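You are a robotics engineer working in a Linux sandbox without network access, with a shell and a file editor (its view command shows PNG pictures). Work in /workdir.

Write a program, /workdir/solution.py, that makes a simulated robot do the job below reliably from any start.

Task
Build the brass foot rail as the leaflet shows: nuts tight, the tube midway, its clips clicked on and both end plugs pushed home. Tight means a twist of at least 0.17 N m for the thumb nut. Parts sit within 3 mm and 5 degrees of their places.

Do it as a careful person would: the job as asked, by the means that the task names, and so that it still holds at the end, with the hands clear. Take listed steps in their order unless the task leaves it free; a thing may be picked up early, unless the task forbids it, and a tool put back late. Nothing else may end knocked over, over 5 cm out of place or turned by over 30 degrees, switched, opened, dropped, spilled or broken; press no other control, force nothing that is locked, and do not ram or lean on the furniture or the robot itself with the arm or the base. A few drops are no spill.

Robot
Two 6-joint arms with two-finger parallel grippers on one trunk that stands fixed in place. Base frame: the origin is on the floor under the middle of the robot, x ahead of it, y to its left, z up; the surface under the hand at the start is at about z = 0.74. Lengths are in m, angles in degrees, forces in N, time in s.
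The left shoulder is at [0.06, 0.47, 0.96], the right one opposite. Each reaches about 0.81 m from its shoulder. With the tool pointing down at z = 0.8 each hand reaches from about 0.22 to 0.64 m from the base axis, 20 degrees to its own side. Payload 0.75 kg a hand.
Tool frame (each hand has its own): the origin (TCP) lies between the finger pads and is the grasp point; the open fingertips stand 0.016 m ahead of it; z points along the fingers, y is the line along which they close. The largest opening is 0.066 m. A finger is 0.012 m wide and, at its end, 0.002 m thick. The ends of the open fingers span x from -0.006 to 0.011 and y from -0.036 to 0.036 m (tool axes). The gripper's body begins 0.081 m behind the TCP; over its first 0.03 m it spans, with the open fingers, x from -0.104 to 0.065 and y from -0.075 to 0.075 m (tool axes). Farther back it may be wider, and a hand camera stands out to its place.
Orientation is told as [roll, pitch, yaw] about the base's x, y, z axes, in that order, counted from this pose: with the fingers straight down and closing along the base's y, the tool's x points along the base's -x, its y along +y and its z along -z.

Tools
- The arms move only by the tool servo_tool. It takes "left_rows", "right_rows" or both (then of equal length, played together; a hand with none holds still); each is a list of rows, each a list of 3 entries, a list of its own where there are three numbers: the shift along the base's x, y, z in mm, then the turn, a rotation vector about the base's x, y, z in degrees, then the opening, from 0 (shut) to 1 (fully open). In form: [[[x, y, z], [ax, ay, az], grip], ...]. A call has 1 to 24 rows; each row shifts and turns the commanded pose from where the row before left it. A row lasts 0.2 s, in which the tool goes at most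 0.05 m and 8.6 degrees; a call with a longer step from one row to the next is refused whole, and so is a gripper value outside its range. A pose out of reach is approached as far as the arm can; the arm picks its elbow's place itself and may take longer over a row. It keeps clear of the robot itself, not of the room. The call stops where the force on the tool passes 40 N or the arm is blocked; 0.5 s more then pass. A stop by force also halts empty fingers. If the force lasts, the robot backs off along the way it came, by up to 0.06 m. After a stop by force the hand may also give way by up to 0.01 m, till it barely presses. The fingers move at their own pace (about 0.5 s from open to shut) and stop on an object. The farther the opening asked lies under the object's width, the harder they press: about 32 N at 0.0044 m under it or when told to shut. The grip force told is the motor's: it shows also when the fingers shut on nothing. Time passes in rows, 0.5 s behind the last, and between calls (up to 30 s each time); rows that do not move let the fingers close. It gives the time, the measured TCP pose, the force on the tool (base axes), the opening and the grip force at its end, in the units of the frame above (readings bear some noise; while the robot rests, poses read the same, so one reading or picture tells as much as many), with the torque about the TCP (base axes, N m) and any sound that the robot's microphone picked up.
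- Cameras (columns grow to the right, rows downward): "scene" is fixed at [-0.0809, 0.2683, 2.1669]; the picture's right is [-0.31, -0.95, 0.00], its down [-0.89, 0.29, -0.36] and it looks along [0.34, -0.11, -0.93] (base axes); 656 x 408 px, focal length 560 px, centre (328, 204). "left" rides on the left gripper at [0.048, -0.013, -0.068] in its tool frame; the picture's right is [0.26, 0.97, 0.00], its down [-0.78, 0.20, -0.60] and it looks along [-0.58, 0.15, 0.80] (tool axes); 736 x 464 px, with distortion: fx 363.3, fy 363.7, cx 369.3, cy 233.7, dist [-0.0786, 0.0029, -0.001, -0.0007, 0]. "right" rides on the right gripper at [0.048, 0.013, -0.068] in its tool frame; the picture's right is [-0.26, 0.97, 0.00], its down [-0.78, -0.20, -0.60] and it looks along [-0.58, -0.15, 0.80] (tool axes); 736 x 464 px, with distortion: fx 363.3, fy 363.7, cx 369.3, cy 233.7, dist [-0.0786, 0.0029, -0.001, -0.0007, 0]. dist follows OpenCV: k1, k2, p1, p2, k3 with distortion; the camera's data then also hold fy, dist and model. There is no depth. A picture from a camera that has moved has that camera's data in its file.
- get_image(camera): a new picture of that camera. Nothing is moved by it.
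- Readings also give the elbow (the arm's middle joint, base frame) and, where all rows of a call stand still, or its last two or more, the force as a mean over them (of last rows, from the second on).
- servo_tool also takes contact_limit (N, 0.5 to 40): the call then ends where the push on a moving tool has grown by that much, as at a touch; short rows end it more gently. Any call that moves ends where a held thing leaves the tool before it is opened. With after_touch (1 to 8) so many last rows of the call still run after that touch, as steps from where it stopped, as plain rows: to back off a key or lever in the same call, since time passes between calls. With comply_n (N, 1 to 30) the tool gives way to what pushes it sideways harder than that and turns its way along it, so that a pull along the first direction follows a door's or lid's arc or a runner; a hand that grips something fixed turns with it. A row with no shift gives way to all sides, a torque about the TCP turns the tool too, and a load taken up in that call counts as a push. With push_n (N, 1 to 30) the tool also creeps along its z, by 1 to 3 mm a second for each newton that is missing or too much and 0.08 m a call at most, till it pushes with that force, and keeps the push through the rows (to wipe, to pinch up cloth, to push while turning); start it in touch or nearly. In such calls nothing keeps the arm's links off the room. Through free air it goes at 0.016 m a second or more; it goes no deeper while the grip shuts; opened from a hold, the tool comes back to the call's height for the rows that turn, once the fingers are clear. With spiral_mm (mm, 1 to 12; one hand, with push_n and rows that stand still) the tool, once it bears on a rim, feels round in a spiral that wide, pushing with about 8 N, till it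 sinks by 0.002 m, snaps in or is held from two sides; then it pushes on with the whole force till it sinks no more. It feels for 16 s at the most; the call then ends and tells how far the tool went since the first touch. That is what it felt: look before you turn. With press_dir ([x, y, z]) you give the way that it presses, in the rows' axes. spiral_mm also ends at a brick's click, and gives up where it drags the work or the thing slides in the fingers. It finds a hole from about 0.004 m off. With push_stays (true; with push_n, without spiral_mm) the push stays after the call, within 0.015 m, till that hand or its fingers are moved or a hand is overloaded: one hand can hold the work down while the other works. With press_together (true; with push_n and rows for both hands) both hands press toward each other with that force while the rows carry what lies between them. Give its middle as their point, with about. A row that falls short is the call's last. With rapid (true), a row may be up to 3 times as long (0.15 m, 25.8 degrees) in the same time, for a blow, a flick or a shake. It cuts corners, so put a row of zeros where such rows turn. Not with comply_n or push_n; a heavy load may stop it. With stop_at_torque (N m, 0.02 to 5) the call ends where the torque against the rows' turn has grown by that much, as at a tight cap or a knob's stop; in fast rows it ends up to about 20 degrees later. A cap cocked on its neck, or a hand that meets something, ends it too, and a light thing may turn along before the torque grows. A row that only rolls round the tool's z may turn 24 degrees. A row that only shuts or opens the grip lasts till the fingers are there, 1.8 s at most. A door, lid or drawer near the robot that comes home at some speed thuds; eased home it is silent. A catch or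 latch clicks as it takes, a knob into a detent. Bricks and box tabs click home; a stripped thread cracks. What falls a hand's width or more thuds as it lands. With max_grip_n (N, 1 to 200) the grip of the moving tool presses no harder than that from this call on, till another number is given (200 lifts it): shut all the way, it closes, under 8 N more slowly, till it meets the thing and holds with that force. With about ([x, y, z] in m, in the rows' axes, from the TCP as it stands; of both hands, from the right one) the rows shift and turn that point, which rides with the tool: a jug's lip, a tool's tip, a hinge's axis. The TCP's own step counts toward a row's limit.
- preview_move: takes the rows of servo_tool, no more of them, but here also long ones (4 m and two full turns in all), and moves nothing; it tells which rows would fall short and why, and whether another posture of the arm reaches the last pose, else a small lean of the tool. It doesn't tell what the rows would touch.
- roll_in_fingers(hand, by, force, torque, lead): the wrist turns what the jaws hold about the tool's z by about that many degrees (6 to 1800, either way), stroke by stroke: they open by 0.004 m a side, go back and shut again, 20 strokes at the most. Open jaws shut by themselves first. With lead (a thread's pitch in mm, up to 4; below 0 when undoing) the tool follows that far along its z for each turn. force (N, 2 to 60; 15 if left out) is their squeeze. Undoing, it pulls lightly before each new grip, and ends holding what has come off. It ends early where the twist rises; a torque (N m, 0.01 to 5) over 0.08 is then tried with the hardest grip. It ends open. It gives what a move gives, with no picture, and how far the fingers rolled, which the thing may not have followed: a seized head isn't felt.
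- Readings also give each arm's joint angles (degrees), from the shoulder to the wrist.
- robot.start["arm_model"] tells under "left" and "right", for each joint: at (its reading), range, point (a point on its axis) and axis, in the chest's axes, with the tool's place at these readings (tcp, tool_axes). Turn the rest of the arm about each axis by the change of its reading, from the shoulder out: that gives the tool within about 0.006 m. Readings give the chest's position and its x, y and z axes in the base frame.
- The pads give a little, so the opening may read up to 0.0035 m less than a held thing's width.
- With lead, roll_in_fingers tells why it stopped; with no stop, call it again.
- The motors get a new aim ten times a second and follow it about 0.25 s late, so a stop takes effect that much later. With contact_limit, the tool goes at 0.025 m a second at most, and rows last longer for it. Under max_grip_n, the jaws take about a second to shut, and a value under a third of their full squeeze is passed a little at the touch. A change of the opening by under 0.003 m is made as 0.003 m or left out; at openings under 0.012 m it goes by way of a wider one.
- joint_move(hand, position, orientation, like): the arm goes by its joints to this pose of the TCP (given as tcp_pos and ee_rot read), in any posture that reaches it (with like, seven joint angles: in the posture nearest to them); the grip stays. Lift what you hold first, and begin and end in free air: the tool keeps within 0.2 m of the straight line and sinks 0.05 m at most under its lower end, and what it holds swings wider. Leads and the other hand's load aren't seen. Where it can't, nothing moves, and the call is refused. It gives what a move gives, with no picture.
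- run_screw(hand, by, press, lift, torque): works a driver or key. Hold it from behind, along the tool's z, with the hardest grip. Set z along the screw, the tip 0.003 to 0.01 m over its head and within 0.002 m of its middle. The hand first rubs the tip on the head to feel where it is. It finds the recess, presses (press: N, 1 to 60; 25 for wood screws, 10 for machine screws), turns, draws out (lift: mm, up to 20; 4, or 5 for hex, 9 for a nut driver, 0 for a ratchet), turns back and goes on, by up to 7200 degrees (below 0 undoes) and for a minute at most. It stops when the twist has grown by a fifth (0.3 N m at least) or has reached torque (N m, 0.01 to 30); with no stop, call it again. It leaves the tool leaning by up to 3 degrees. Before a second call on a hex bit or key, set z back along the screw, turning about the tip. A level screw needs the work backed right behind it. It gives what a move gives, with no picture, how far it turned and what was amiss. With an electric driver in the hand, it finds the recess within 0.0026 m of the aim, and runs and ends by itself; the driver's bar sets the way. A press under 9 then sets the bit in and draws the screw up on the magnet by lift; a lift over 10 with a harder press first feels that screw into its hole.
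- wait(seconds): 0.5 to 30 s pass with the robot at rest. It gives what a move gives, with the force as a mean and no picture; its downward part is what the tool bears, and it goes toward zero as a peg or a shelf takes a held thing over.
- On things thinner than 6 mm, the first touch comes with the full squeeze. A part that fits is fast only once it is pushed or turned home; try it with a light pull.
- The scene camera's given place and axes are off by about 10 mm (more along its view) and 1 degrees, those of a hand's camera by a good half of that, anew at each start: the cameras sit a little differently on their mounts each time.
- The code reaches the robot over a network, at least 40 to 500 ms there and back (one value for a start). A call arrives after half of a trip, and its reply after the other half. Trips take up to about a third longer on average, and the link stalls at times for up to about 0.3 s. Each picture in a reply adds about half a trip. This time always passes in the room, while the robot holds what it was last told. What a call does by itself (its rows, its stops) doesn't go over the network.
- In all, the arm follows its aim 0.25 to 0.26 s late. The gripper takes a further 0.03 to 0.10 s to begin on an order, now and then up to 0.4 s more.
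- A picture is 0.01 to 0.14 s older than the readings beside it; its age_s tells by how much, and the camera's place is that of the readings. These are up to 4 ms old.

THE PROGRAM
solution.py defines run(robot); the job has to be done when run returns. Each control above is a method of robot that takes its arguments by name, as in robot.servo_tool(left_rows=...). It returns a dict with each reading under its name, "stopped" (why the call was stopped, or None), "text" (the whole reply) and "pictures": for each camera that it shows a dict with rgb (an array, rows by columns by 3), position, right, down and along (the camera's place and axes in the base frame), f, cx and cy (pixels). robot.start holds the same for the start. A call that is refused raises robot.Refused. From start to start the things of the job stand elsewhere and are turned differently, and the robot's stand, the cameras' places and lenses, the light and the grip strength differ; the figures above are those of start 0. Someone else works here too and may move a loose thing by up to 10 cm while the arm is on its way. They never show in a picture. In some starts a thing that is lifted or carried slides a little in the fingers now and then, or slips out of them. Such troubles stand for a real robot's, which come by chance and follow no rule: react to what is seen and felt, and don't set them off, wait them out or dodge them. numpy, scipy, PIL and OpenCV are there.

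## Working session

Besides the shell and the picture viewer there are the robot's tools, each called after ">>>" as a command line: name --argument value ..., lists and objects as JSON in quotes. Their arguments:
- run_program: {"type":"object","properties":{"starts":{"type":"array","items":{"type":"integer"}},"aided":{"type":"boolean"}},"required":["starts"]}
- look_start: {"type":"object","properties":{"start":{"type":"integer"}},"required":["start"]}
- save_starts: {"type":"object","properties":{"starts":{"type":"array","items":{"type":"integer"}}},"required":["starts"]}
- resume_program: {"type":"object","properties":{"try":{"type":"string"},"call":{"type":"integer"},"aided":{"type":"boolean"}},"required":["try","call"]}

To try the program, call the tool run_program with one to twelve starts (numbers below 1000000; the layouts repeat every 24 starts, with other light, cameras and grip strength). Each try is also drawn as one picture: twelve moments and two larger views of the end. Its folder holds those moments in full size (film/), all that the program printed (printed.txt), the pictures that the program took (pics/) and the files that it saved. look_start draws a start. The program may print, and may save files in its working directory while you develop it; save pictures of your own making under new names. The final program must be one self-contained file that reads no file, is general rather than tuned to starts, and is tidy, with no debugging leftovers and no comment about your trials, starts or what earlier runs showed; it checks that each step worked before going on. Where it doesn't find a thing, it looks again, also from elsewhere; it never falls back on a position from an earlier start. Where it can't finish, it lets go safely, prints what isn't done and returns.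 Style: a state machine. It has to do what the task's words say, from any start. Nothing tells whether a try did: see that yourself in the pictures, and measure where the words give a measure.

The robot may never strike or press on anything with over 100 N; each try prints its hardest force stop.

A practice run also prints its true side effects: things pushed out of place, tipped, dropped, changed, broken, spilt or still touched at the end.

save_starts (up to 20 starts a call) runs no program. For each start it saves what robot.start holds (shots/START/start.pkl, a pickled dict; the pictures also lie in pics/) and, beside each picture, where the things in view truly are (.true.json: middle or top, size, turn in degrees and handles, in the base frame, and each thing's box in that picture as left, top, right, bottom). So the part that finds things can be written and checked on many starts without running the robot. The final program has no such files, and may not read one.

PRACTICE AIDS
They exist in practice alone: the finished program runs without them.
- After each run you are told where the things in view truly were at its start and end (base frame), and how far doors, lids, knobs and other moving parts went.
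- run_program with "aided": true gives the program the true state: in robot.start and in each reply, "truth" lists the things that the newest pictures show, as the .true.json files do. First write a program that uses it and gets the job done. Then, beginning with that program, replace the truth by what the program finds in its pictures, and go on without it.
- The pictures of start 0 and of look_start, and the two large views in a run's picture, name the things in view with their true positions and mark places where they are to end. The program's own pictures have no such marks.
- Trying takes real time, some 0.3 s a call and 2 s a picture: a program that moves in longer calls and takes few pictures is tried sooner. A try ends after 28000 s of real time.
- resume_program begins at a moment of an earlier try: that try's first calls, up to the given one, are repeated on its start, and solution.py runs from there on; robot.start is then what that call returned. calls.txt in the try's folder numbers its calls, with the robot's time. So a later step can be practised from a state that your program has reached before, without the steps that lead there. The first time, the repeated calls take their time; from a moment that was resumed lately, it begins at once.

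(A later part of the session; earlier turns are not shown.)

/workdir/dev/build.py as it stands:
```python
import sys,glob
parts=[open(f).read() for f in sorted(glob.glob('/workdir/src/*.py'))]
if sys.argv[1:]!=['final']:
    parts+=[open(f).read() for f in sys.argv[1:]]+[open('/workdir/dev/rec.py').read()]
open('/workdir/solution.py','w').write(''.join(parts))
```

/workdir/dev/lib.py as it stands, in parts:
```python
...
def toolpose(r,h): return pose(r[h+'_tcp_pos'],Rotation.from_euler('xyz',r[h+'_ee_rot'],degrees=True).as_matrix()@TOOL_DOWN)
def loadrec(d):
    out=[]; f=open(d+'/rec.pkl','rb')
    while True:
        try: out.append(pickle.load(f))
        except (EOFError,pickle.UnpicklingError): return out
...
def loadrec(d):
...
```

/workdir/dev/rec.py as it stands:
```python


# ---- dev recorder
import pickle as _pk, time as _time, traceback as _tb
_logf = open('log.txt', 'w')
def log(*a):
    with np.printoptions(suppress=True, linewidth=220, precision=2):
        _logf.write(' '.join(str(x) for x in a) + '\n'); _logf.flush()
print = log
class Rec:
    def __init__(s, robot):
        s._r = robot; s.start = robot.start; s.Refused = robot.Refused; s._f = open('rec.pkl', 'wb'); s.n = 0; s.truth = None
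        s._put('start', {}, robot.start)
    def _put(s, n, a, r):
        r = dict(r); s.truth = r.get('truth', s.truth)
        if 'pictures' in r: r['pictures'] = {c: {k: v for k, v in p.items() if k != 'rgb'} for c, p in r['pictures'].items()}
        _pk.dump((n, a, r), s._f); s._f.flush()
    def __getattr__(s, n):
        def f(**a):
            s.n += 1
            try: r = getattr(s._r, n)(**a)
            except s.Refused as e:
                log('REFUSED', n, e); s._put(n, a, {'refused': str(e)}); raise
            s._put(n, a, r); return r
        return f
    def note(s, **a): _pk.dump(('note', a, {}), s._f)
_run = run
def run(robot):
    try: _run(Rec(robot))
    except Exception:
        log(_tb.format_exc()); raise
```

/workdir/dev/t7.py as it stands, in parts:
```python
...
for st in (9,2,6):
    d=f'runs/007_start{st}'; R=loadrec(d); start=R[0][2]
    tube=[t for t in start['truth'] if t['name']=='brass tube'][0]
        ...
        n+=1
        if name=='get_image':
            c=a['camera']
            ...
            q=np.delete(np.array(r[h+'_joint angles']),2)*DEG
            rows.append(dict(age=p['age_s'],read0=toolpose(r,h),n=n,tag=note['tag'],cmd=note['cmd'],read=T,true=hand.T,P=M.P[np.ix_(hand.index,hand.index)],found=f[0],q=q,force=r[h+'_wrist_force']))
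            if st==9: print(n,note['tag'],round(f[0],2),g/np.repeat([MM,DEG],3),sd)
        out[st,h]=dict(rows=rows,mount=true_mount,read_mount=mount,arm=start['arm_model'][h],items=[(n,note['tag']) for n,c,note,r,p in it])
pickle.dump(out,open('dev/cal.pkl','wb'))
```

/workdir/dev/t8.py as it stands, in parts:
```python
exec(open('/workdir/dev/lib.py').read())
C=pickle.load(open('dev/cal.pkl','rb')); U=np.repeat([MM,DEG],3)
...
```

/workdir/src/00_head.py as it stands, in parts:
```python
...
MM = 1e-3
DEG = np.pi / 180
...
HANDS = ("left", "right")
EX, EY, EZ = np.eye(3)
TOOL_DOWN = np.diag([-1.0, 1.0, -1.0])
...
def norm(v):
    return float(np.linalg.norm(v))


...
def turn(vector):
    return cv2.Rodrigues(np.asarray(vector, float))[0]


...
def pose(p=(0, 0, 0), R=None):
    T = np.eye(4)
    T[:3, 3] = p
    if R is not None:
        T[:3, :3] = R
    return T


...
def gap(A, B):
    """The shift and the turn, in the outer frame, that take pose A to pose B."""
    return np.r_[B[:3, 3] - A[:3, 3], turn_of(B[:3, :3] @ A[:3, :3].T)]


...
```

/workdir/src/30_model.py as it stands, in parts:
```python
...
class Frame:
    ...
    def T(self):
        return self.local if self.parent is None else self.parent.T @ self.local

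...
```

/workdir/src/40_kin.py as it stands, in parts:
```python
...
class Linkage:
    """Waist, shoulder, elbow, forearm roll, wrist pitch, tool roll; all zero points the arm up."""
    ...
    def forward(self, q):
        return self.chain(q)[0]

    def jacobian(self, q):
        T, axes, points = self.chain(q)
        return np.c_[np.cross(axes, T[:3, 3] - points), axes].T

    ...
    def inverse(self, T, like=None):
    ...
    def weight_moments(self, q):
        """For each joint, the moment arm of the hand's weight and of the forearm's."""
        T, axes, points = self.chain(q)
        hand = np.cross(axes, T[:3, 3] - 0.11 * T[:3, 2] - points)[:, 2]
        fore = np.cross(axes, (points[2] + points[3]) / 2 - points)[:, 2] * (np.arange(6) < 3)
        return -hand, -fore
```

```bash
cd /workdir; cat > dev/t10.py <<'EOF'
exec(open('/workdir/dev/lib.py').read())
U=np.repeat([MM,DEG],3); ALL=[]
for st in (9,2,6):
    R=loadrec(f'runs/007_start{st}'); start=R[0][2]; K={h:Linkage(start['arm_model'][h],np.array([0,0,.96])) for h in HANDS}; prev={}
    for name,a,r in R[1:]:
        if name=='note':
            h=a['h']; qc=K[h].inverse(a['cmd']); qr=K[h].inverse(toolpose(last,h))
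            if h in prev:
                mh,mf=K[h].weight_moments(qc)
                ALL.append(dict(st=st,h=h,tag=a['tag'],qc=qc,qr=qr,dc=qc-prev[h][0],dr=qr-prev[h][1],mh=mh,mf=mf,F=last[h+'_wrist_force'],g=gap(a['cmd'],toolpose(last,h))))
            prev[h]=qc,qr
        elif name!='get_image': last=r
pickle.dump(ALL,open('dev/servo.pkl','wb'))
for e in ALL[:64]:
    if e['tag']: print(f"{e['tag']:7s}",'dc',(e['dc']/DEG).round(0).astype(int),'r-c',(e['qr']-e['qc'])/DEG,'m',(e['mh'][1:5]*1e3).round().astype(int))
EOF
python3 dev/t10.py
```

```text
fingers dc [-82  30  -3  -2 -12 -12] r-c [ 0.31  0.22  0.8   0.02 -0.01  0.24] m [332 255   3 -23]
fingers dc [0 0 0 0 0 0] r-c [ 0.24  0.2   0.81  0.11 -0.08  0.16] m [332 255   3 -23]
fingers dc [0 0 0 0 0 0] r-c [ 0.24  0.26  0.75  0.12 -0.09  0.16] m [332 255   3 -23]
big     dc [-48  37 -40  24   2 -56] r-c [-0.16  0.47  0.67 -0.33  0.1   0.33] m [502 264 -31 -23]
big     dc [  5   7 -14  -9   4  31] r-c [-0.24  0.58  0.67  0.02  0.19 -0.25] m [536 277 -19 -17]
big     dc [  8  -3  -1 -11  -4 -76] r-c [-0.31  2.02  0.25 -0.1   0.    0.31] m [543 294  -2  -4]
dither  dc [0 0 0 0 0 0] r-c [-0.17  1.21  0.9   0.14  0.04  0.01] m [543 294  -2  -4]
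still   dc [0 0 0 0 0 0] r-c [-0.19  1.13  1.01  0.17 -0.07 -0.01] m [543 294  -2  -4]
wait    dc [0 0 0 0 0 0] r-c [-0.19  1.08  1.02  0.2  -0.13 -0.02] m [543 294  -2  -4]
big     dc [  6 -12  24 -20 -20  91] r-c [-0.45  1.72  0.47  0.25 -0.24 -0.36] m [499 292  25   6]
big     dc [ -2 -14   7  15   0 -86] r-c [ 0.33  1.84  0.97 -0.07  0.12  0.41] m [460 312   5  19]
big     dc [ 15   8  -3 -21  12  81] r-c [-0.51  0.34  1.04  0.54 -0.42 -0.83] m [465 282  35  -8]
dither  dc [0 0 0 0 0 0] r-c [-0.2   1.17  0.71  0.33 -0.33 -0.47] m [465 282  35  -8]
still   dc [0 0 0 0 0 0] r-c [-0.2   1.16  0.7   0.33 -0.31 -0.47] m [465 282  35  -8]
wait    dc [0 0 0 0 0 0] r-c [-0.22  1.1   0.72  0.37 -0.37 -0.48] m [465 282  35  -8]
big     dc [-30  -3  12  59  -7  63] r-c [ 0.23  1.67  0.44 -0.4  -0.33 -0.54] m [437 266 -43 -15]
small   dc [2 0 0 0 0 0] r-c [-0.2   1.46  0.48 -0.36 -0.38 -0.16] m [437 266 -43 -15]
small   dc [-2  0  0  0  0  0] r-c [ 0.13  1.33  0.79 -0.19 -0.4  -0.22] m [437 266 -43 -15]
small   dc [ 0 -3  0  0  0  0] r-c [ 0.16  1.54  0.85 -0.42 -0.33 -0.2 ] m [434 276 -44 -10]
small   dc [0 3 0 0 0 0] r-c [ 0.16  0.14  0.74 -0.24 -0.31 -0.27] m [437 266 -43 -15]
small   dc [0 0 3 0 0 0] r-c [ 0.15  0.23  0.59 -0.24 -0.34 -0.27] m [426 254 -42 -19]
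small   dc [ 0  0 -3  0  0  0] r-c [ 0.17  0.2   1.91 -0.23 -0.61 -0.23] m [437 266 -43 -15]
small   dc [0 0 0 3 0 0] r-c [ 0.13  0.28  1.5  -0.51 -0.49 -0.23] m [438 267 -46 -16]
small   dc [ 0  0  0 -3  0  0] r-c [ 0.11  0.22  1.31  0.16 -0.32 -0.24] m [437 266 -43 -15]
small   dc [0 0 0 0 3 0] r-c [ 0.13  0.28  1.23 -0.21 -0.82 -0.19] m [433 261 -44 -19]
small   dc [ 0  0  0  0 -3  0] r-c [ 0.11  0.37  1.12 -0.3   0.14 -0.23] m [437 266 -43 -15]
small   dc [0 0 0 0 0 3] r-c [ 0.1   0.35  1.13 -0.28 -0.15 -0.53] m [437 266 -43 -15]
small   dc [ 0  0  0  0  0 -3] r-c [ 0.1   0.43  1.06 -0.29 -0.45  0.17] m [437 266 -43 -15]
big     dc [ 0  0 -9 -3  9 21] r-c [-0.24  0.9   1.63 -0.44 -0.4  -0.46] m [452 282 -45 -11]
big     dc [ 22  -3  16 -44 -37  28] r-c [-0.12  0.12  0.87 -0.09 -0.46 -0.15] m [443 286  11  26]
dither  dc [0 0 0 0 0 0] r-c [ 0.06  0.8   1.03 -0.52 -0.28  0.34] m [443 286  11  26]
still   dc [0 0 0 0 0 0] r-c [ 0.06  0.79  1.02 -0.52 -0.26  0.33] m [443 286  11  26]
wait    dc [0 0 0 0 0 0] r-c [ 0.07  0.76  1.07 -0.52 -0.37  0.34] m [443 286  11  26]
big     dc [  3  23 -50 -10  56 -99] r-c [-0.34 -0.2   2.43  0.53 -0.96  0.81] m [529 283  33 -16]
big     dc [  3   1  -4  -5  -1 -58] r-c [-0.46  0.33  1.59  0.52 -0.36  0.5 ] m [539 289  41 -10]
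big     dc [ -9 -30  60  29 -47  72] r-c [ 0.48  1.44  0.36 -0.33 -0.18 -0.  ] m [402 272  -2  15]
dither  dc [0 0 0 0 0 0] r-c [ 0.01  0.73  0.83  0.13 -0.16 -0.07] m [402 272  -2  15]
still   dc [0 0 0 0 0 0] r-c [ 0.01  0.74  0.79  0.13 -0.13 -0.07] m [402 272  -2  15]
wait    dc [0 0 0 0 0 0] r-c [ 0.01  0.77  0.7   0.13 -0.07 -0.08] m [402 272  -2  15]
big     dc [ 17  16 -31 -22  35  44] r-c [-0.05  0.28  1.42  0.15 -0.5  -0.12] m [476 273  29 -17]
big     dc [-15   6 -12  19   2  15] r-c [ 0.24  0.25  1.24 -0.4  -0.08 -0.29] m [511 285   0 -11]
small   dc [2 0 0 0 0 0] r-c [-0.14  0.31  1.14 -0.07  0.   -0.22] m [511 285   0 -11]
small   dc [-2  0  0  0  0  0] r-c [ 0.25  0.26  1.25 -0.19 -0.46 -0.19] m [511 285   0 -11]
small   dc [ 0 -3  0  0  0  0] r-c [ 0.23  1.91  1.04 -0.15 -0.02 -0.16] m [506 292   0  -6]
small   dc [0 3 0 0 0 0] r-c [ 0.23  0.13  0.89 -0.08 -0.14 -0.12] m [511 285   0 -11]
small   dc [0 0 3 0 0 0] r-c [ 0.2   0.43  0.1  -0.06 -0.15 -0.11] m [503 277   0 -15]
small   dc [ 0  0 -3  0  0  0] r-c [ 0.19  0.49  1.41 -0.11 -0.14 -0.1 ] m [511 285   0 -11]
small   dc [0 0 0 3 0 0] r-c [ 0.22  0.46  1.45 -0.38 -0.66  0.02] m [511 285  -4 -11]
small   dc [ 0  0  0 -3  0  0] r-c [ 0.21  0.51  1.31  0.18 -0.13 -0.03] m [511 285   0 -11]
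small   dc [0 0 0 0 3 0] r-c [ 0.19  0.5   1.3   0.11 -0.67 -0.12] m [506 280   0 -15]
small   dc [ 0  0  0  0 -3  0] r-c [ 0.17  0.49  1.31  0.02  0.16 -0.16] m [511 285   0 -11]
small   dc [0 0 0 0 0 3] r-c [ 0.17  0.47  1.14 -0.06 -0.24 -0.39] m [511 285   0 -11]
small   dc [ 0  0  0  0  0 -3] r-c [ 0.17  0.48  1.13  0.04 -0.24  0.17] m [511 285   0 -11]
big     dc [  1 -12  28 -23 -30 -49] r-c [ 0.25  1.39  0.77 -0.05 -0.17  0.46] m [462 282  27   7]
dither  dc [0 0 0 0 0 0] r-c [-0.04  0.71  1.07  0.01 -0.35 -0.25] m [462 282  27   7]
still   dc [0 0 0 0 0 0] r-c [-0.05  0.73  1.03  0.02 -0.32 -0.27] m [462 282  27   7]
wait    dc [0 0 0 0 0 0] r-c [-0.03  0.75  0.97  0.03 -0.24 -0.17] m [462 282  27   7]
big     dc [ -2  12 -28  15  21  64] r-c [ 0.24  0.18  1.76 -0.02 -0.56 -0.5 ] m [526 297  12   2]
big     dc [ 14 -17  35 -20 -16 -85] r-c [-0.61  1.54  0.15  0.64  0.1  -0.24] m [426 267  33  -5]
big     dc [ -24   17  -27   38   10 -104] r-c [-0.11  0.26  1.36  0.06 -0.25 -0.01] m [513 284 -13  -1]
dither  dc [0 0 0 0 0 0] r-c [-0.29  1.09  0.62  0.01 -0.21 -0.29] m [513 284 -13  -1]
still   dc [0 0 0 0 0 0] r-c [-0.29  1.09  0.62  0.01 -0.21 -0.29] m [513 284 -13  -1]
wait    dc [0 0 0 0 0 0] r-c [-0.26  1.09  0.58  0.01 -0.17 -0.26] m [513 284 -13  -1]
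big     dc [  6  13 -26 -13  18  -6] r-c [-0.23  0.99  0.11  0.22  0.49  0.07] m [559 289   5  -9]
```

```bash
cd /workdir
cat > dev/t11.py <<'EOF'
exec(open('/workdir/dev/lib.py').read())
U=np.repeat([MM,DEG],3)
for st in (9,2,6):
  R=loadrec(f'runs/007_start{st}'); start=R[0][2]; K={h:Linkage(start['arm_model'][h],np.array([0,0,.96])) for h in HANDS}
  for H in HANDS:
    X=[];prev=None
    for name,a,r in R[1:]:
        if name=='note' and a['h']==H:
            h=H; qc=K[h].inverse(a['cmd']); qr=K[h].inverse(toolpose(last,h)); mh,mf=K[h].weight_moments(qr)
            tau=K[h].jacobian(qr).T@np.r_[last[h+'_wrist_force'],last[h+'_wrist_torque']]
            if prev is not None and a['tag'] in('big','small','dither','still','wait'): X.append((qr-qc,tau,mh,mf,qc-prev,a['tag'],qr))
            prev=qc
        elif name not in('get_image','note'): last=r
    d,tau,mh,mf,dc=[np.array([x[i] for x in X]) for i in range(5)]; tag=np.array([x[5] for x in X]); qr=np.array([x[6] for x in X])
    s=f'{st} {H}\n'
    for j in range(6):
        A=np.c_[d[:,j],np.ones(len(d)),mh[:,j],mf[:,j]]; c=np.linalg.lstsq(A,tau[:,j],rcond=None)[0]; e=tau[:,j]-A@c
        m=(np.abs(dc[:,j])>1.9*DEG); B=np.c_[np.sign(dc[m,j]),np.ones(m.sum()),mh[m,j]]; b=np.linalg.lstsq(B,d[m,j]/DEG,rcond=None)[0]; e2=d[m,j]/DEG-B@b
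        bt=np.linalg.lstsq(B[:,:2],tau[m,j],rcond=None)[0]; e3=tau[m,j]-B[:,:2]@bt
        s+=f'  j{j} tau~ kp {c[0]:.1f} c {c[1]:.2f} mh {c[2]:.2f} mf {c[3]:.2f} rms {e.std():.3f} of {tau[:,j].std():.3f} | dead {-b[0]:.2f} c {b[1]:.2f} mh {b[2]:.2f} rms {e2.std():.2f} | fric {-bt[0]:.2f} c {bt[1]:.2f} rms {e3.std():.2f}\n'
    print(s,end='')
EOF
python3 dev/t11.py
```

```text
9 left
  j0 tau~ kp 20.3 c 0.06 mh 0.00 mf 0.00 rms 0.526 of 0.531 | dead 0.21 c -0.08 mh 0.00 rms 0.18 | fric 0.17 c -0.20 rms 0.64
  j1 tau~ kp 20.7 c -1.92 mh 6.62 mf -3.21 rms 0.776 of 0.825 | dead 0.76 c -1.89 mh 5.91 rms 0.35 | fric -0.10 c 0.66 rms 1.00
  j2 tau~ kp 103.5 c -12.28 mh -7.18 mf 95.25 rms 1.521 of 1.890 | dead 0.39 c 0.72 mh 0.40 rms 0.50 | fric 2.43 c 0.64 rms 1.01
  j3 tau~ kp 14.5 c 0.00 mh -0.46 mf 0.00 rms 0.161 of 0.172 | dead 0.11 c 0.02 mh 7.01 rms 0.21 | fric 0.04 c -0.02 rms 0.20
  j4 tau~ kp 38.0 c 0.31 mh -30.66 mf 0.00 rms 1.362 of 1.422 | dead 0.15 c -0.14 mh -0.23 rms 0.35 | fric -1.47 c 0.36 rms 1.33
  j5 tau~ kp 7.9 c 0.01 mh -0.00 mf 0.00 rms 0.070 of 0.080 | dead 0.33 c -0.10 mh -0.00 rms 0.27 | fric 0.10 c 0.00 rms 0.04
9 right
  j0 tau~ kp 0.8 c 0.08 mh 0.00 mf 0.00 rms 0.505 of 0.505 | dead 0.16 c -0.14 mh 0.00 rms 0.17 | fric 0.02 c 0.12 rms 0.72
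  j1 tau~ kp -13.2 c 0.94 mh -8.85 mf 12.00 rms 0.919 of 0.942 | dead 0.86 c -1.50 mh 5.49 rms 0.26 | fric -0.40 c 0.58 rms 0.86
  j2 tau~ kp 125.7 c -14.30 mh -15.57 mf 132.04 rms 1.692 of 2.260 | dead 0.63 c 2.41 mh -6.51 rms 0.54 | fric 2.89 c 0.33 rms 0.82
  j3 tau~ kp 12.4 c 0.02 mh -1.50 mf 0.00 rms 0.152 of 0.161 | dead 0.23 c -0.10 mh 7.31 rms 0.22 | fric 0.08 c 0.03 rms 0.19
  j4 tau~ kp -3.2 c 0.80 mh -22.73 mf 0.00 rms 1.615 of 1.646 | dead 0.09 c -0.32 mh 9.67 rms 0.32 | fric -1.07 c 0.80 rms 1.83
  j5 tau~ kp 6.9 c 0.01 mh -0.00 mf 0.00 rms 0.068 of 0.077 | dead 0.34 c -0.07 mh 0.00 rms 0.27 | fric 0.09 c -0.00 rms 0.04
2 left
  j0 tau~ kp 17.1 c 0.10 mh 0.00 mf 0.00 rms 0.614 of 0.617 | dead 0.15 c 0.03 mh 0.00 rms 0.17 | fric 0.02 c -0.01 rms 0.74
  j1 tau~ kp 3.0 c -0.48 mh -6.27 mf 11.11 rms 1.009 of 1.035 | dead 0.82 c -1.56 mh 5.84 rms 0.16 | fric -0.20 c 0.62 rms 1.08
  j2 tau~ kp 208.9 c -21.71 mh 46.68 mf 58.72 rms 1.773 of 2.393 | dead 0.44 c 2.17 mh -6.85 rms 0.38 | fric 2.77 c 0.55 rms 1.48
  j3 tau~ kp -0.6 c -0.01 mh 1.61 mf 0.00 rms 0.182 of 0.186 | dead 0.19 c 0.07 mh 6.29 rms 0.26 | fric 0.02 c -0.04 rms 0.22
  j4 tau~ kp 126.5 c 0.05 mh -62.45 mf 0.00 rms 1.625 of 1.788 | dead 0.04 c 0.11 mh 8.51 rms 0.33 | fric -1.47 c 0.73 rms 1.59
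  j5 tau~ kp 3.8 c 0.00 mh 0.00 mf 0.00 rms 0.063 of 0.066 | dead 0.25 c -0.14 mh -0.00 rms 0.34 | fric 0.08 c 0.00 rms 0.03
2 right
  j0 tau~ kp 25.8 c 0.16 mh 0.00 mf 0.00 rms 0.386 of 0.393 | dead 0.15 c 0.02 mh 0.00 rms 0.14 | fric 0.07 c 0.40 rms 0.40
  j1 tau~ kp 3.7 c 2.88 mh 1.75 mf -9.31 rms 0.977 of 1.009 | dead 0.67 c 0.21 mh 1.65 rms 0.40 | fric 0.01 c 0.57 rms 1.04
  j2 tau~ kp 238.9 c -1.21 mh -24.55 mf 45.54 rms 1.393 of 2.162 | dead 0.37 c -0.98 mh 5.63 rms 0.45 | fric 2.28 c 0.91 rms 1.86
  j3 tau~ kp -15.1 c 0.00 mh 4.14 mf 0.00 rms 0.126 of 0.139 | dead 0.09 c 0.01 mh 6.91 rms 0.26 | fric 0.01 c -0.02 rms 0.15
  j4 tau~ kp 10.5 c 0.46 mh -14.88 mf 0.00 rms 1.560 of 1.569 | dead 0.08 c 0.16 mh 2.90 rms 0.28 | fric -0.63 c 0.61 rms 1.92
  j5 tau~ kp 9.1 c -0.01 mh 0.00 mf 0.00 rms 0.056 of 0.073 | dead 0.40 c -0.01 mh -0.00 rms 0.24 | fric 0.09 c 0.01 rms 0.03
6 left
  j0 tau~ kp 19.3 c -0.04 mh 0.00 mf 0.00 rms 0.486 of 0.490 | dead 0.20 c 0.01 mh 0.00 rms 0.14 | fric -0.02 c -0.15 rms 0.69
  j1 tau~ kp 8.7 c -4.08 mh 2.80 mf 7.59 rms 0.909 of 0.970 | dead 0.81 c -0.02 mh 2.77 rms 0.19 | fric -0.08 c 0.53 rms 1.05
  j2 tau~ kp 157.3 c -31.23 mh 35.53 mf 142.85 rms 1.644 of 2.206 | dead 0.45 c 2.77 mh -8.19 rms 0.40 | fric 2.91 c 0.55 rms 0.97
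  j3 tau~ kp 0.9 c 0.01 mh -0.38 mf 0.00 rms 0.162 of 0.162 | dead 0.15 c -0.04 mh 5.72 rms 0.12 | fric -0.06 c 0.03 rms 0.22
  j4 tau~ kp 70.4 c 0.51 mh -33.89 mf 0.00 rms 1.623 of 1.696 | dead 0.21 c 0.03 mh 4.00 rms 0.28 | fric -0.78 c 0.40 rms 1.99
  j5 tau~ kp 8.4 c -0.00 mh 0.00 mf 0.00 rms 0.062 of 0.076 | dead 0.29 c -0.09 mh 0.00 rms 0.34 | fric 0.08 c -0.01 rms 0.06
6 right
  j0 tau~ kp 26.5 c 0.12 mh 0.00 mf 0.00 rms 0.476 of 0.482 | dead 0.19 c -0.00 mh 0.00 rms 0.10 | fric 0.09 c 0.25 rms 0.57
  j1 tau~ kp -7.7 c -2.94 mh 19.50 mf -17.98 rms 0.988 of 1.002 | dead 0.77 c -0.37 mh 3.55 rms 0.20 | fric -0.34 c 0.86 rms 0.89
  j2 tau~ kp 177.6 c -16.66 mh -29.38 mf 180.41 rms 1.901 of 2.455 | dead 0.40 c -1.21 mh 4.34 rms 0.34 | fric 3.34 c 0.46 rms 0.71
  j3 tau~ kp 11.8 c -0.01 mh 3.06 mf 0.00 rms 0.142 of 0.174 | dead 0.16 c -0.07 mh 7.92 rms 0.24 | fric 0.06 c -0.06 rms 0.15
  j4 tau~ kp 91.1 c 0.83 mh -50.04 mf 0.00 rms 1.717 of 1.813 | dead 0.18 c 0.56 mh -13.46 rms 0.27 | fric -1.26 c 0.51 rms 2.00
  j5 tau~ kp 6.7 c -0.03 mh -0.00 mf 0.00 rms 0.060 of 0.069 | dead 0.40 c 0.20 mh -0.00 rms 0.25 | fric 0.09 c -0.01 rms 0.04
```

```bash
cd /workdir; cat > dev/e_step.py <<'EOF'
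def toolpose(r,h): return pose(r[h+'_tcp_pos'],Rotation.from_euler('xyz',r[h+'_ee_rot'],degrees=True).as_matrix()@TOOL_DOWN)
def run(robot):
    last=dict(robot.start)
    K={h:Linkage(last['arm_model'][h],np.array([0,0,.96])) for h in HANDS}; C={h:toolpose(last,h) for h in HANDS}; G={h:1. for h in HANDS}
    def rows(h,Ts,tag='',**kw):
        R=[]
        for T in Ts:
            d=gap(C[h],T); n=int(max(1,np.ceil(norm(d[:3])/.04),np.ceil(norm(d[3:])/DEG/8)))
            R+=[[list(d[:3]*1e3/n),list(d[3:]/DEG/n),G[h]]]*n; C[h]=T
        for i in range(0,len(R),24):
            r=robot.servo_tool(**{h+'_rows':R[i:i+24]},**kw); last.update(r)
            if r['stopped']: log('STOP',tag,r['stopped']); break
        robot.note(h=h,cmd=C[h],tag=tag); return r
    h='left'; T0=pose((.46,.2,.9),turn(EZ*90*DEG)@TOOL_DOWN); rows(h,[T0]*4); q0=K[h].inverse(T0)
    for j,step in ((0,.06),(1,.15),(2,.12),(3,.08),(4,.08)):
        q=q0.copy(); q[j]-=2*DEG; rows(h,[K[h].forward(q)]*2); q=q0.copy(); rows(h,[K[h].forward(q)]*4)
        for s in [1]*6+[-1]*18:
            q[j]+=s*step*DEG; rows(h,[K[h].forward(q)],f'j{j}'); qr=K[h].inverse(toolpose(last,h))
            log(j,round((q-q0)[j]/DEG,2),(qr-q0)/DEG,gap(T0,toolpose(last,h))[:3]*1e3)
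    rows(h,[pose((.4,.16,1.0),TOOL_DOWN)])
    rows('right',[pose((.38,-.14,.93),turn(EX*62*DEG)@turn(EZ*-90*DEG)@TOOL_DOWN)]*3); robot.get_image(camera='right')
    for a in (90,180-20):
        rows(h,[pose((.4,.16,1.0),turn(EZ*a*DEG)@TOOL_DOWN)]*3); robot.get_image(camera='right')
EOF
python3 dev/build.py dev/e_step.py
```

```text
(no output)
```

>>> run_program --starts '[9]' --aided true

```text
start 9: the program ran to its end; ended at 128 s after 138 calls; force stops 0; side effects: none; picture: runs/008_start9/film.png
truly, at the start (base frame, m): oak block middle [0.392, 0.429, 0.749], turned 0.0 degrees; rail bracket middle [0.635, -0.364, 0.766], turned 103.0 degrees; oak block middle [0.372, 0.273, 0.749], turned -91.0 degrees; rail bracket middle [0.306, -0.294, 0.766], turned 120.0 degrees; brass tube middle [0.28, 0.02, 0.771], turned 180.0 degrees; end plug middle [0.499, -0.29, 0.762], turned -101.0 degrees; end plug middle [0.315, -0.42, 0.762], turned -88.0 degrees; thumb nut middle [0.229, 0.016, 0.746], turned -89.0 degrees; thumb nut middle [0.333, -0.052, 0.746], turned 180.0 degrees; thumb nut middle [0.386, -0.043, 0.746], turned -55.0 degrees; thumb nut middle [0.527, -0.344, 0.746], turned -105.0 degrees; saddle clip middle [0.449, 0.285, 0.757], turned -25.0 degrees; saddle clip middle [0.562, 0.336, 0.757], turned 148.0 degrees; leaflet middle [0.689, 0.015, 0.873], turned -94.0 degrees
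truly, at the end (base frame, m): oak block middle [0.392, 0.429, 0.749], turned 0.0 degrees; rail bracket middle [0.635, -0.364, 0.766], turned 103.0 degrees; oak block middle [0.372, 0.273, 0.749], turned -91.0 degrees; rail bracket middle [0.306, -0.294, 0.766], turned 120.0 degrees; brass tube middle [0.28, 0.02, 0.771], turned 180.0 degrees; end plug middle [0.499, -0.29, 0.762], turned -101.0 degrees; end plug middle [0.315, -0.42, 0.762], turned -88.0 degrees; thumb nut middle [0.229, 0.016, 0.746], turned -89.0 degrees; thumb nut middle [0.333, -0.052, 0.746], turned 180.0 degrees; thumb nut middle [0.386, -0.043, 0.746], turned -55.0 degrees; thumb nut middle [0.527, -0.344, 0.746], turned -105.0 degrees; saddle clip middle [0.449, 0.285, 0.757], turned -25.0 degrees; saddle clip middle [0.562, 0.336, 0.757], turned 148.0 degrees; leaflet middle [0.689, 0.015, 0.873], turned -94.0 degrees
```

```bash
cd /workdir; cat runs/008_start9/log.txt | cut -c1-100 | awk 'NR<=96' ; python3 - <<'EOF'
import cv2,glob,numpy as np
f=sorted(glob.glob('/workdir/runs/008_start9/pics/*_right.png'))[1:]
cv2.imwrite('/workdir/v/a.png',np.hstack([cv2.rotate(cv2.imread(x),cv2.ROTATE_180)[:,100:640] for x in f]))
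EOF
```

```text
0 0.06 [-0.7  -0.05  0.16  1.47  0.86 -0.95] [-3.6  1.3 -0.3]
0 0.12 [-0.71 -0.04  0.14  1.47  0.87 -0.95] [-3.6  1.2 -0.3]
0 0.18 [-0.7  -0.02  0.11  1.47  0.88 -0.95] [-3.5  1.2 -0.3]
0 0.24 [-0.67  0.01  0.12  1.47  0.84 -1.01] [-3.3  1.4 -0.6]
0 0.3 [-0.52  0.03  0.06  1.47  0.87 -0.97] [-2.5  2.3 -0.5]
0 0.36 [-0.49  0.03  0.03  1.47  0.91 -0.94] [-2.3  2.5 -0.3]
0 0.3 [-0.49  0.05 -0.03  1.47  0.95 -0.94] [-2.2  2.4 -0.2]
0 0.24 [-0.48  0.08 -0.08  1.47  0.97 -0.93] [-2.   2.4 -0.2]
0 0.18 [-0.44  0.08 -0.08  1.47  0.97 -0.88] [-1.8  2.7 -0.2]
0 0.12 [-0.44  0.08 -0.08  1.47  0.97 -0.88] [-1.8  2.7 -0.2]
0 0.06 [-0.43  0.1  -0.11  1.47  0.98 -0.88] [-1.7  2.7 -0.2]
0 0.0 [-0.43  0.12 -0.15  1.47  1.   -0.88] [-1.6  2.6 -0.2]
0 -0.06 [-0.43  0.12 -0.15  1.47  1.   -0.88] [-1.6  2.6 -0.2]
0 -0.12 [-0.43  0.09 -0.12  1.47  0.99 -0.88] [-1.7  2.7 -0.1]
0 -0.18 [-0.44  0.1  -0.13  1.47  1.   -0.89] [-1.7  2.6 -0.1]
0 -0.24 [-0.45  0.15 -0.22  1.47  1.04 -0.89] [-1.5  2.4 -0.1]
0 -0.3 [-0.44  0.09 -0.1   1.44  0.84 -0.88] [-1.4  2.3 -0.2]
0 -0.36 [-0.63  0.13 -0.2   1.53  0.95 -0.89] [-2.1  1.2  0. ]
0 -0.42 [-0.64  0.13 -0.18  1.53  0.94 -0.91] [-2.2  1.1 -0.1]
0 -0.48 [-0.8   0.18 -0.22  1.55  1.07 -0.87] [-3.1  0.3 -0.3]
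0 -0.54 [-0.82  0.18 -0.23  1.55  1.07 -0.89] [-3.2  0.1 -0.3]
0 -0.6 [-0.84  0.18 -0.21  1.55  1.05 -0.91] [-3.3  0.  -0.4]
0 -0.66 [-0.97  0.17 -0.23  1.55  1.09 -0.94] [-3.9 -0.9 -0.2]
0 -0.72 [-0.98  0.18 -0.25  1.55  1.09 -0.95] [-3.9 -1.  -0.2]
1 0.15 [-0.81 -0.12 -0.2   1.51  0.71 -1.07] [-2.1 -0.8  2.1]
1 0.3 [-0.83  0.06 -0.29  1.47  0.84 -1.07] [-2.4 -0.9  1. ]
1 0.45 [-0.78  0.37 -0.18  1.48  1.28 -1.03] [-4.1  0.9 -2.1]
1 0.6 [-0.8   0.4  -0.17  1.54  1.16 -1.08] [-3.8  0.7 -2.4]
1 0.75 [-0.78  0.56 -0.22  1.52  0.91 -1.05] [-3.   0.2 -3.5]
1 0.9 [-0.8   0.73 -0.22  1.55  0.87 -1.08] [-3.1  0.2 -5. ]
1 0.75 [-0.79  0.74 -0.17  1.55  0.81 -0.98] [-3.1  0.3 -5.3]
1 0.6 [-0.77  0.77 -0.21  1.51  1.05 -0.95] [-3.6  0.7 -5.3]
1 0.45 [-0.74  0.8  -0.3   1.51  1.46 -0.92] [-4.3  1.5 -5.1]
1 0.3 [-0.78  0.73 -0.17  1.54  1.18 -0.96] [-4.1  1.1 -5.2]
1 0.15 [-0.77  0.75 -0.19  1.54  1.19 -0.96] [-4.   1.1 -5.2]
1 0.0 [-0.77  0.76 -0.24  1.51  1.45 -0.95] [-4.6  1.4 -5. ]
1 -0.15 [-0.74  0.79 -0.3   1.51  1.12 -1.02] [-3.3  0.8 -5. ]
1 -0.3 [-0.74  0.78 -0.31  1.51  1.14 -1.02] [-3.3  0.8 -4.9]
1 -0.45 [-0.75  0.76 -0.32  1.54  1.31 -1.03] [-3.7  1.1 -4.7]
1 -0.6 [-0.73  0.75 -0.32  1.51  1.18 -1.01] [-3.3  0.9 -4.6]
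1 -0.75 [-0.72  0.7  -0.27  1.51  1.18 -0.99] [-3.4  1.1 -4.4]
1 -0.9 [-0.71  0.72 -0.41  1.48  1.52 -0.97] [-3.8  1.4 -3.9]
1 -1.05 [-0.75  0.23 -0.33  1.52  0.99 -1.01] [-2.3  0.1 -0.2]
1 -1.2 [-0.73  0.03 -0.21  1.5   0.93 -0.98] [-2.4  0.3  0.9]
1 -1.35 [-0.73  0.04 -0.27  1.55  1.26 -0.99] [-3.   0.9  1.1]
1 -1.5 [-0.73  0.05 -0.32  1.52  1.52 -0.98] [-3.6  1.2  1.3]
1 -1.65 [-0.69 -0.33 -0.34  1.44  1.13 -0.92] [-2.1  0.2  4.5]
1 -1.8 [-0.72 -0.37 -0.31  1.5   1.06 -0.96] [-2.   0.1  4.7]
2 0.12 [-0.67  0.11 -0.76  1.35  1.42 -0.87] [-1.6 -0.3  2.9]
2 0.24 [-0.7   0.1  -0.21  1.38  1.03 -0.91] [-2.8  0.4  0.3]
2 0.36 [-0.69  0.08 -0.16  1.38  0.99 -0.91] [-2.9  0.5  0.2]
2 0.48 [-0.67  0.08 -0.16  1.35  1.21 -0.88] [-3.5  1.   0.2]
2 0.6 [-0.67  0.09 -0.14  1.35  1.18 -0.88] [-3.5  1.   0. ]
2 0.72 [-0.69  0.1   0.    1.63  1.34 -0.99] [-4.1  2.4 -0.7]
2 0.6 [-0.66  0.08  0.06  1.57  1.39 -0.84] [-4.4  2.7 -0.8]
2 0.48 [-0.67  0.16 -0.07  1.6   1.57 -0.96] [-4.5  2.7 -0.9]
2 0.36 [-0.66  0.13  0.01  1.46  1.19 -0.9 ] [-3.9  1.9 -1. ]
2 0.24 [-0.66  0.13  0.01  1.46  1.19 -0.9 ] [-3.9  1.9 -1. ]
2 0.12 [-0.67  0.16 -0.06  1.51  1.51 -0.93] [-4.5  2.4 -0.9]
2 0.0 [-0.66  0.2  -0.25  1.52  1.3  -0.92] [-3.1  1.5 -0.3]
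2 -0.12 [-0.65  0.17 -0.33  1.43  1.35 -0.89] [-3.   1.2  0.3]
2 -0.24 [-0.68  0.17 -0.35  1.52  1.43 -0.94] [-3.1  1.3  0.4]
2 -0.36 [-0.65  0.18 -0.6   1.52  1.67 -0.9 ] [-2.6  1.3  1.6]
2 -0.48 [-0.64  0.19 -0.64  1.46  1.42 -0.88] [-1.8  0.6  1.7]
2 -0.6 [-0.65  0.19 -0.73  1.46  1.5  -0.88] [-1.7  0.5  2.1]
2 -0.72 [-0.6   0.21 -0.79  1.44  1.4  -0.82] [-1.   0.4  2.2]
2 -0.84 [-0.62  0.18 -0.75  1.5   1.31 -0.87] [-0.9  0.3  2.3]
2 -0.96 [-0.66  0.22 -1.36  1.53  1.66 -0.9 ] [ 0.5 -0.9  5. ]
2 -1.08 [-0.65  0.27 -1.46  1.53  1.36 -0.89] [ 1.8 -1.7  5.1]
2 -1.2 [-0.61  0.24 -1.42  1.45  1.28 -0.83] [ 1.9 -1.7  5.1]
2 -1.32 [-0.65  0.28 -1.49  1.53  1.37 -0.88] [ 1.9 -1.7  5.1]
2 -1.44 [-0.64  0.22 -1.42  1.48  1.09 -0.86] [ 2.4 -2.2  5.3]
3 0.08 [-0.67  0.24 -0.29  1.38  0.97 -0.99] [-2.3  0.3 -0.5]
3 0.16 [-0.64  0.29 -0.38  1.41  1.13 -0.87] [-2.3  0.7 -0.5]
3 0.24 [-0.64  0.27 -0.32  1.41  1.1  -0.87] [-2.4  0.8 -0.6]
3 0.32 [-0.64  0.27 -0.32  1.41  1.1  -0.87] [-2.4  0.8 -0.6]
3 0.4 [-0.65  0.24 -0.27  1.43  1.22 -0.88] [-2.9  1.2 -0.6]
3 0.48 [-0.63  0.28 -0.35  1.73  1.21 -0.85] [-1.9  1.9 -0.5]
3 0.4 [-0.66  0.26 -0.31  1.87  1.16 -0.92] [-1.8  2.1 -0.5]
3 0.32 [-0.66  0.26 -0.31  1.87  1.16 -0.92] [-1.8  2.1 -0.5]
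3 0.24 [-0.66  0.26 -0.31  1.87  1.16 -0.92] [-1.8  2.1 -0.5]
3 0.16 [-0.63  0.27 -0.33  1.73  1.2  -0.85] [-2.   1.9 -0.5]
3 0.08 [-0.63  0.27 -0.32  1.73  1.18 -0.85] [-2.   1.9 -0.6]
3 0.0 [-0.66  0.29 -0.34  1.79  1.11 -0.89] [-1.7  1.7 -0.6]
3 -0.08 [-0.66  0.29 -0.34  1.79  1.11 -0.89] [-1.7  1.7 -0.6]
3 -0.16 [-0.62  0.18 -0.12  1.31  1.3  -0.92] [-3.8  1.6 -0.8]
3 -0.24 [-0.62  0.18 -0.12  1.31  1.3  -0.92] [-3.8  1.6 -0.8]
3 -0.32 [-0.61  0.2  -0.15  1.31  1.31 -0.92] [-3.7  1.6 -0.8]
3 -0.4 [-0.61  0.2  -0.15  1.31  1.31 -0.92] [-3.7  1.6 -0.8]
3 -0.48 [-0.62  0.18 -0.12  1.31  1.3  -0.92] [-3.8  1.6 -0.8]
3 -0.56 [-0.61  0.19 -0.16  1.31  1.32 -0.92] [-3.7  1.6 -0.7]
3 -0.64 [-0.62  0.3  -0.34  0.79  1.05 -0.97] [-3.3 -0.9 -0.8]
3 -0.72 [-0.62  0.28 -0.3   0.79  1.04 -0.97] [-3.4 -0.8 -0.8]
3 -0.8 [-0.62  0.28 -0.3   0.79  1.04 -0.97] [-3.4 -0.8 -0.8]
3 -0.88 [-0.62  0.28 -0.29  0.79  1.02 -0.97] [-3.4 -0.8 -0.9]
3 -0.96 [-0.62  0.25 -0.25  0.79  1.02 -0.96] [-3.5 -0.7 -0.8]
```

View /workdir/v/a.png

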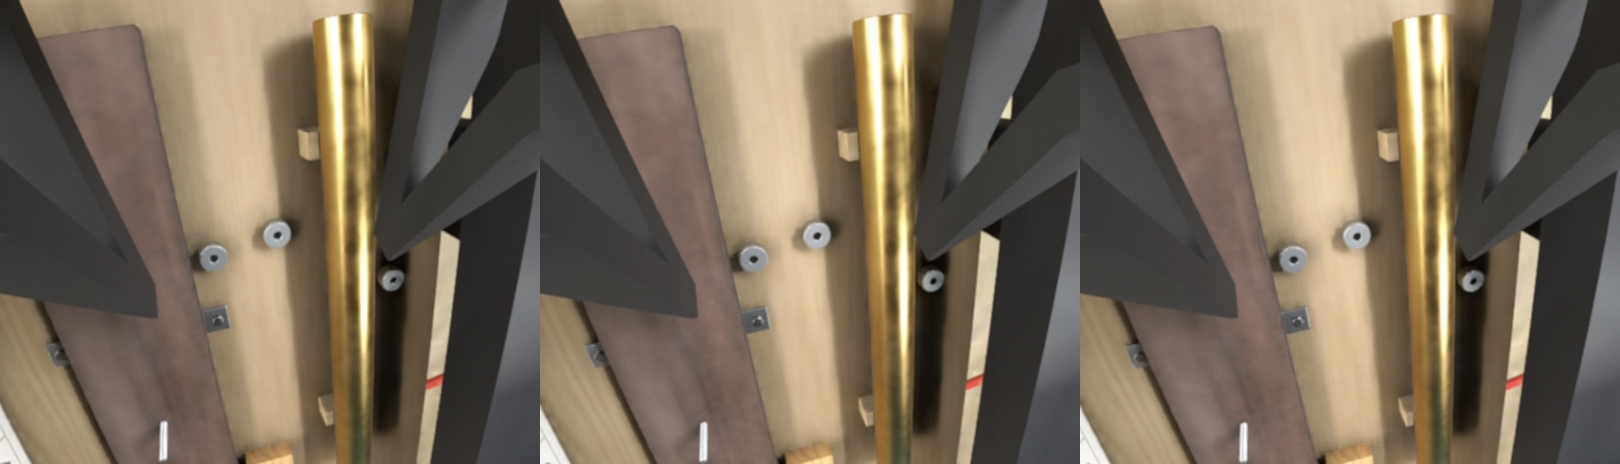

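```bash
cd /workdir; python3 - <<'EOF'
s=open('/workdir/dev/e_step.py').read()
s=s[:s.index("    h='left'; T0")]+'''    h='left'; T0=pose((.46,.2,.9),turn(EZ*90*DEG)@TOOL_DOWN); rows(h,[T0]*2); q0=K[h].inverse(T0)
    def jm(h,T):
        last.update(robot.joint_move(hand=h,position=list(T[:3,3]),orientation=list(Rotation.from_matrix(T[:3,:3]@TOOL_DOWN).as_euler('xyz',degrees=True)))); C[h]=T
    jm(h,T0); F=K[h].forward; e1=np.eye(6)[1]*DEG
    for j,step in ((0,.06),(2,.15),(3,.08),(4,.08)):
        q=q0.copy(); q[j]-=2*DEG; rows(h,[F(q)]*2); q=q0.copy(); rows(h,[F(q)]*4)
        for i,s in enumerate([1]*6+[-1]*16):
            q[j]+=s*step*DEG; rows(h,[F(q-.8*e1),F(q)],f'j{j}'); qr=K[h].inverse(toolpose(last,h))
            log(j,round((q-q0)[j]/DEG,2),(qr-q0)/DEG,gap(T0,toolpose(last,h))[:3]*1e3)
    rows(h,[pose((.4,.16,1.0),TOOL_DOWN)])
    rows('right',[pose((.38,-.12,1.02),turn(EX*55*DEG)@turn(EZ*90*DEG)@TOOL_DOWN)]*3); robot.get_image(camera='right')
    for a in (90,160):
        rows(h,[pose((.4,.16,1.0),turn(EZ*a*DEG)@TOOL_DOWN)]*3); robot.get_image(camera='right')
'''
open('/workdir/dev/e_step.py','w').write(s)
EOF
python3 dev/build.py dev/e_step.py
```

```text
(no output)
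```

>>> run_program --starts '[9]'

```text
start 9: the program ran to its end; ended at 118 s after 105 calls; force stops 0; side effects: none; picture: runs/009_start9/film.png
truly, at the start (base frame, m): oak block middle [0.392, 0.429, 0.749], turned 0.0 degrees; rail bracket middle [0.635, -0.364, 0.766], turned 103.0 degrees; oak block middle [0.372, 0.273, 0.749], turned -91.0 degrees; rail bracket middle [0.306, -0.294, 0.766], turned 120.0 degrees; brass tube middle [0.28, 0.02, 0.771], turned 180.0 degrees; end plug middle [0.499, -0.29, 0.762], turned -101.0 degrees; end plug middle [0.315, -0.42, 0.762], turned -88.0 degrees; thumb nut middle [0.229, 0.016, 0.746], turned -89.0 degrees; thumb nut middle [0.333, -0.052, 0.746], turned 180.0 degrees; thumb nut middle [0.386, -0.043, 0.746], turned -55.0 degrees; thumb nut middle [0.527, -0.344, 0.746], turned -105.0 degrees; saddle clip middle [0.449, 0.285, 0.757], turned -25.0 degrees; saddle clip middle [0.562, 0.336, 0.757], turned 148.0 degrees; leaflet middle [0.689, 0.015, 0.873], turned -94.0 degrees
truly, at the end (base frame, m): oak block middle [0.392, 0.429, 0.749], turned 0.0 degrees; rail bracket middle [0.635, -0.364, 0.766], turned 103.0 degrees; oak block middle [0.372, 0.273, 0.749], turned -91.0 degrees; rail bracket middle [0.306, -0.294, 0.766], turned 120.0 degrees; brass tube middle [0.28, 0.02, 0.771], turned 180.0 degrees; end plug middle [0.499, -0.29, 0.762], turned -101.0 degrees; end plug middle [0.315, -0.42, 0.762], turned -88.0 degrees; thumb nut middle [0.229, 0.016, 0.746], turned -89.0 degrees; thumb nut middle [0.333, -0.052, 0.746], turned 180.0 degrees; thumb nut middle [0.386, -0.043, 0.746], turned -55.0 degrees; saddle clip middle [0.449, 0.285, 0.757], turned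 -25.0 degrees; saddle clip middle [0.562, 0.336, 0.757], turned 148.0 degrees; leaflet middle [0.689, 0.015, 0.873], turned -94.0 degrees
```

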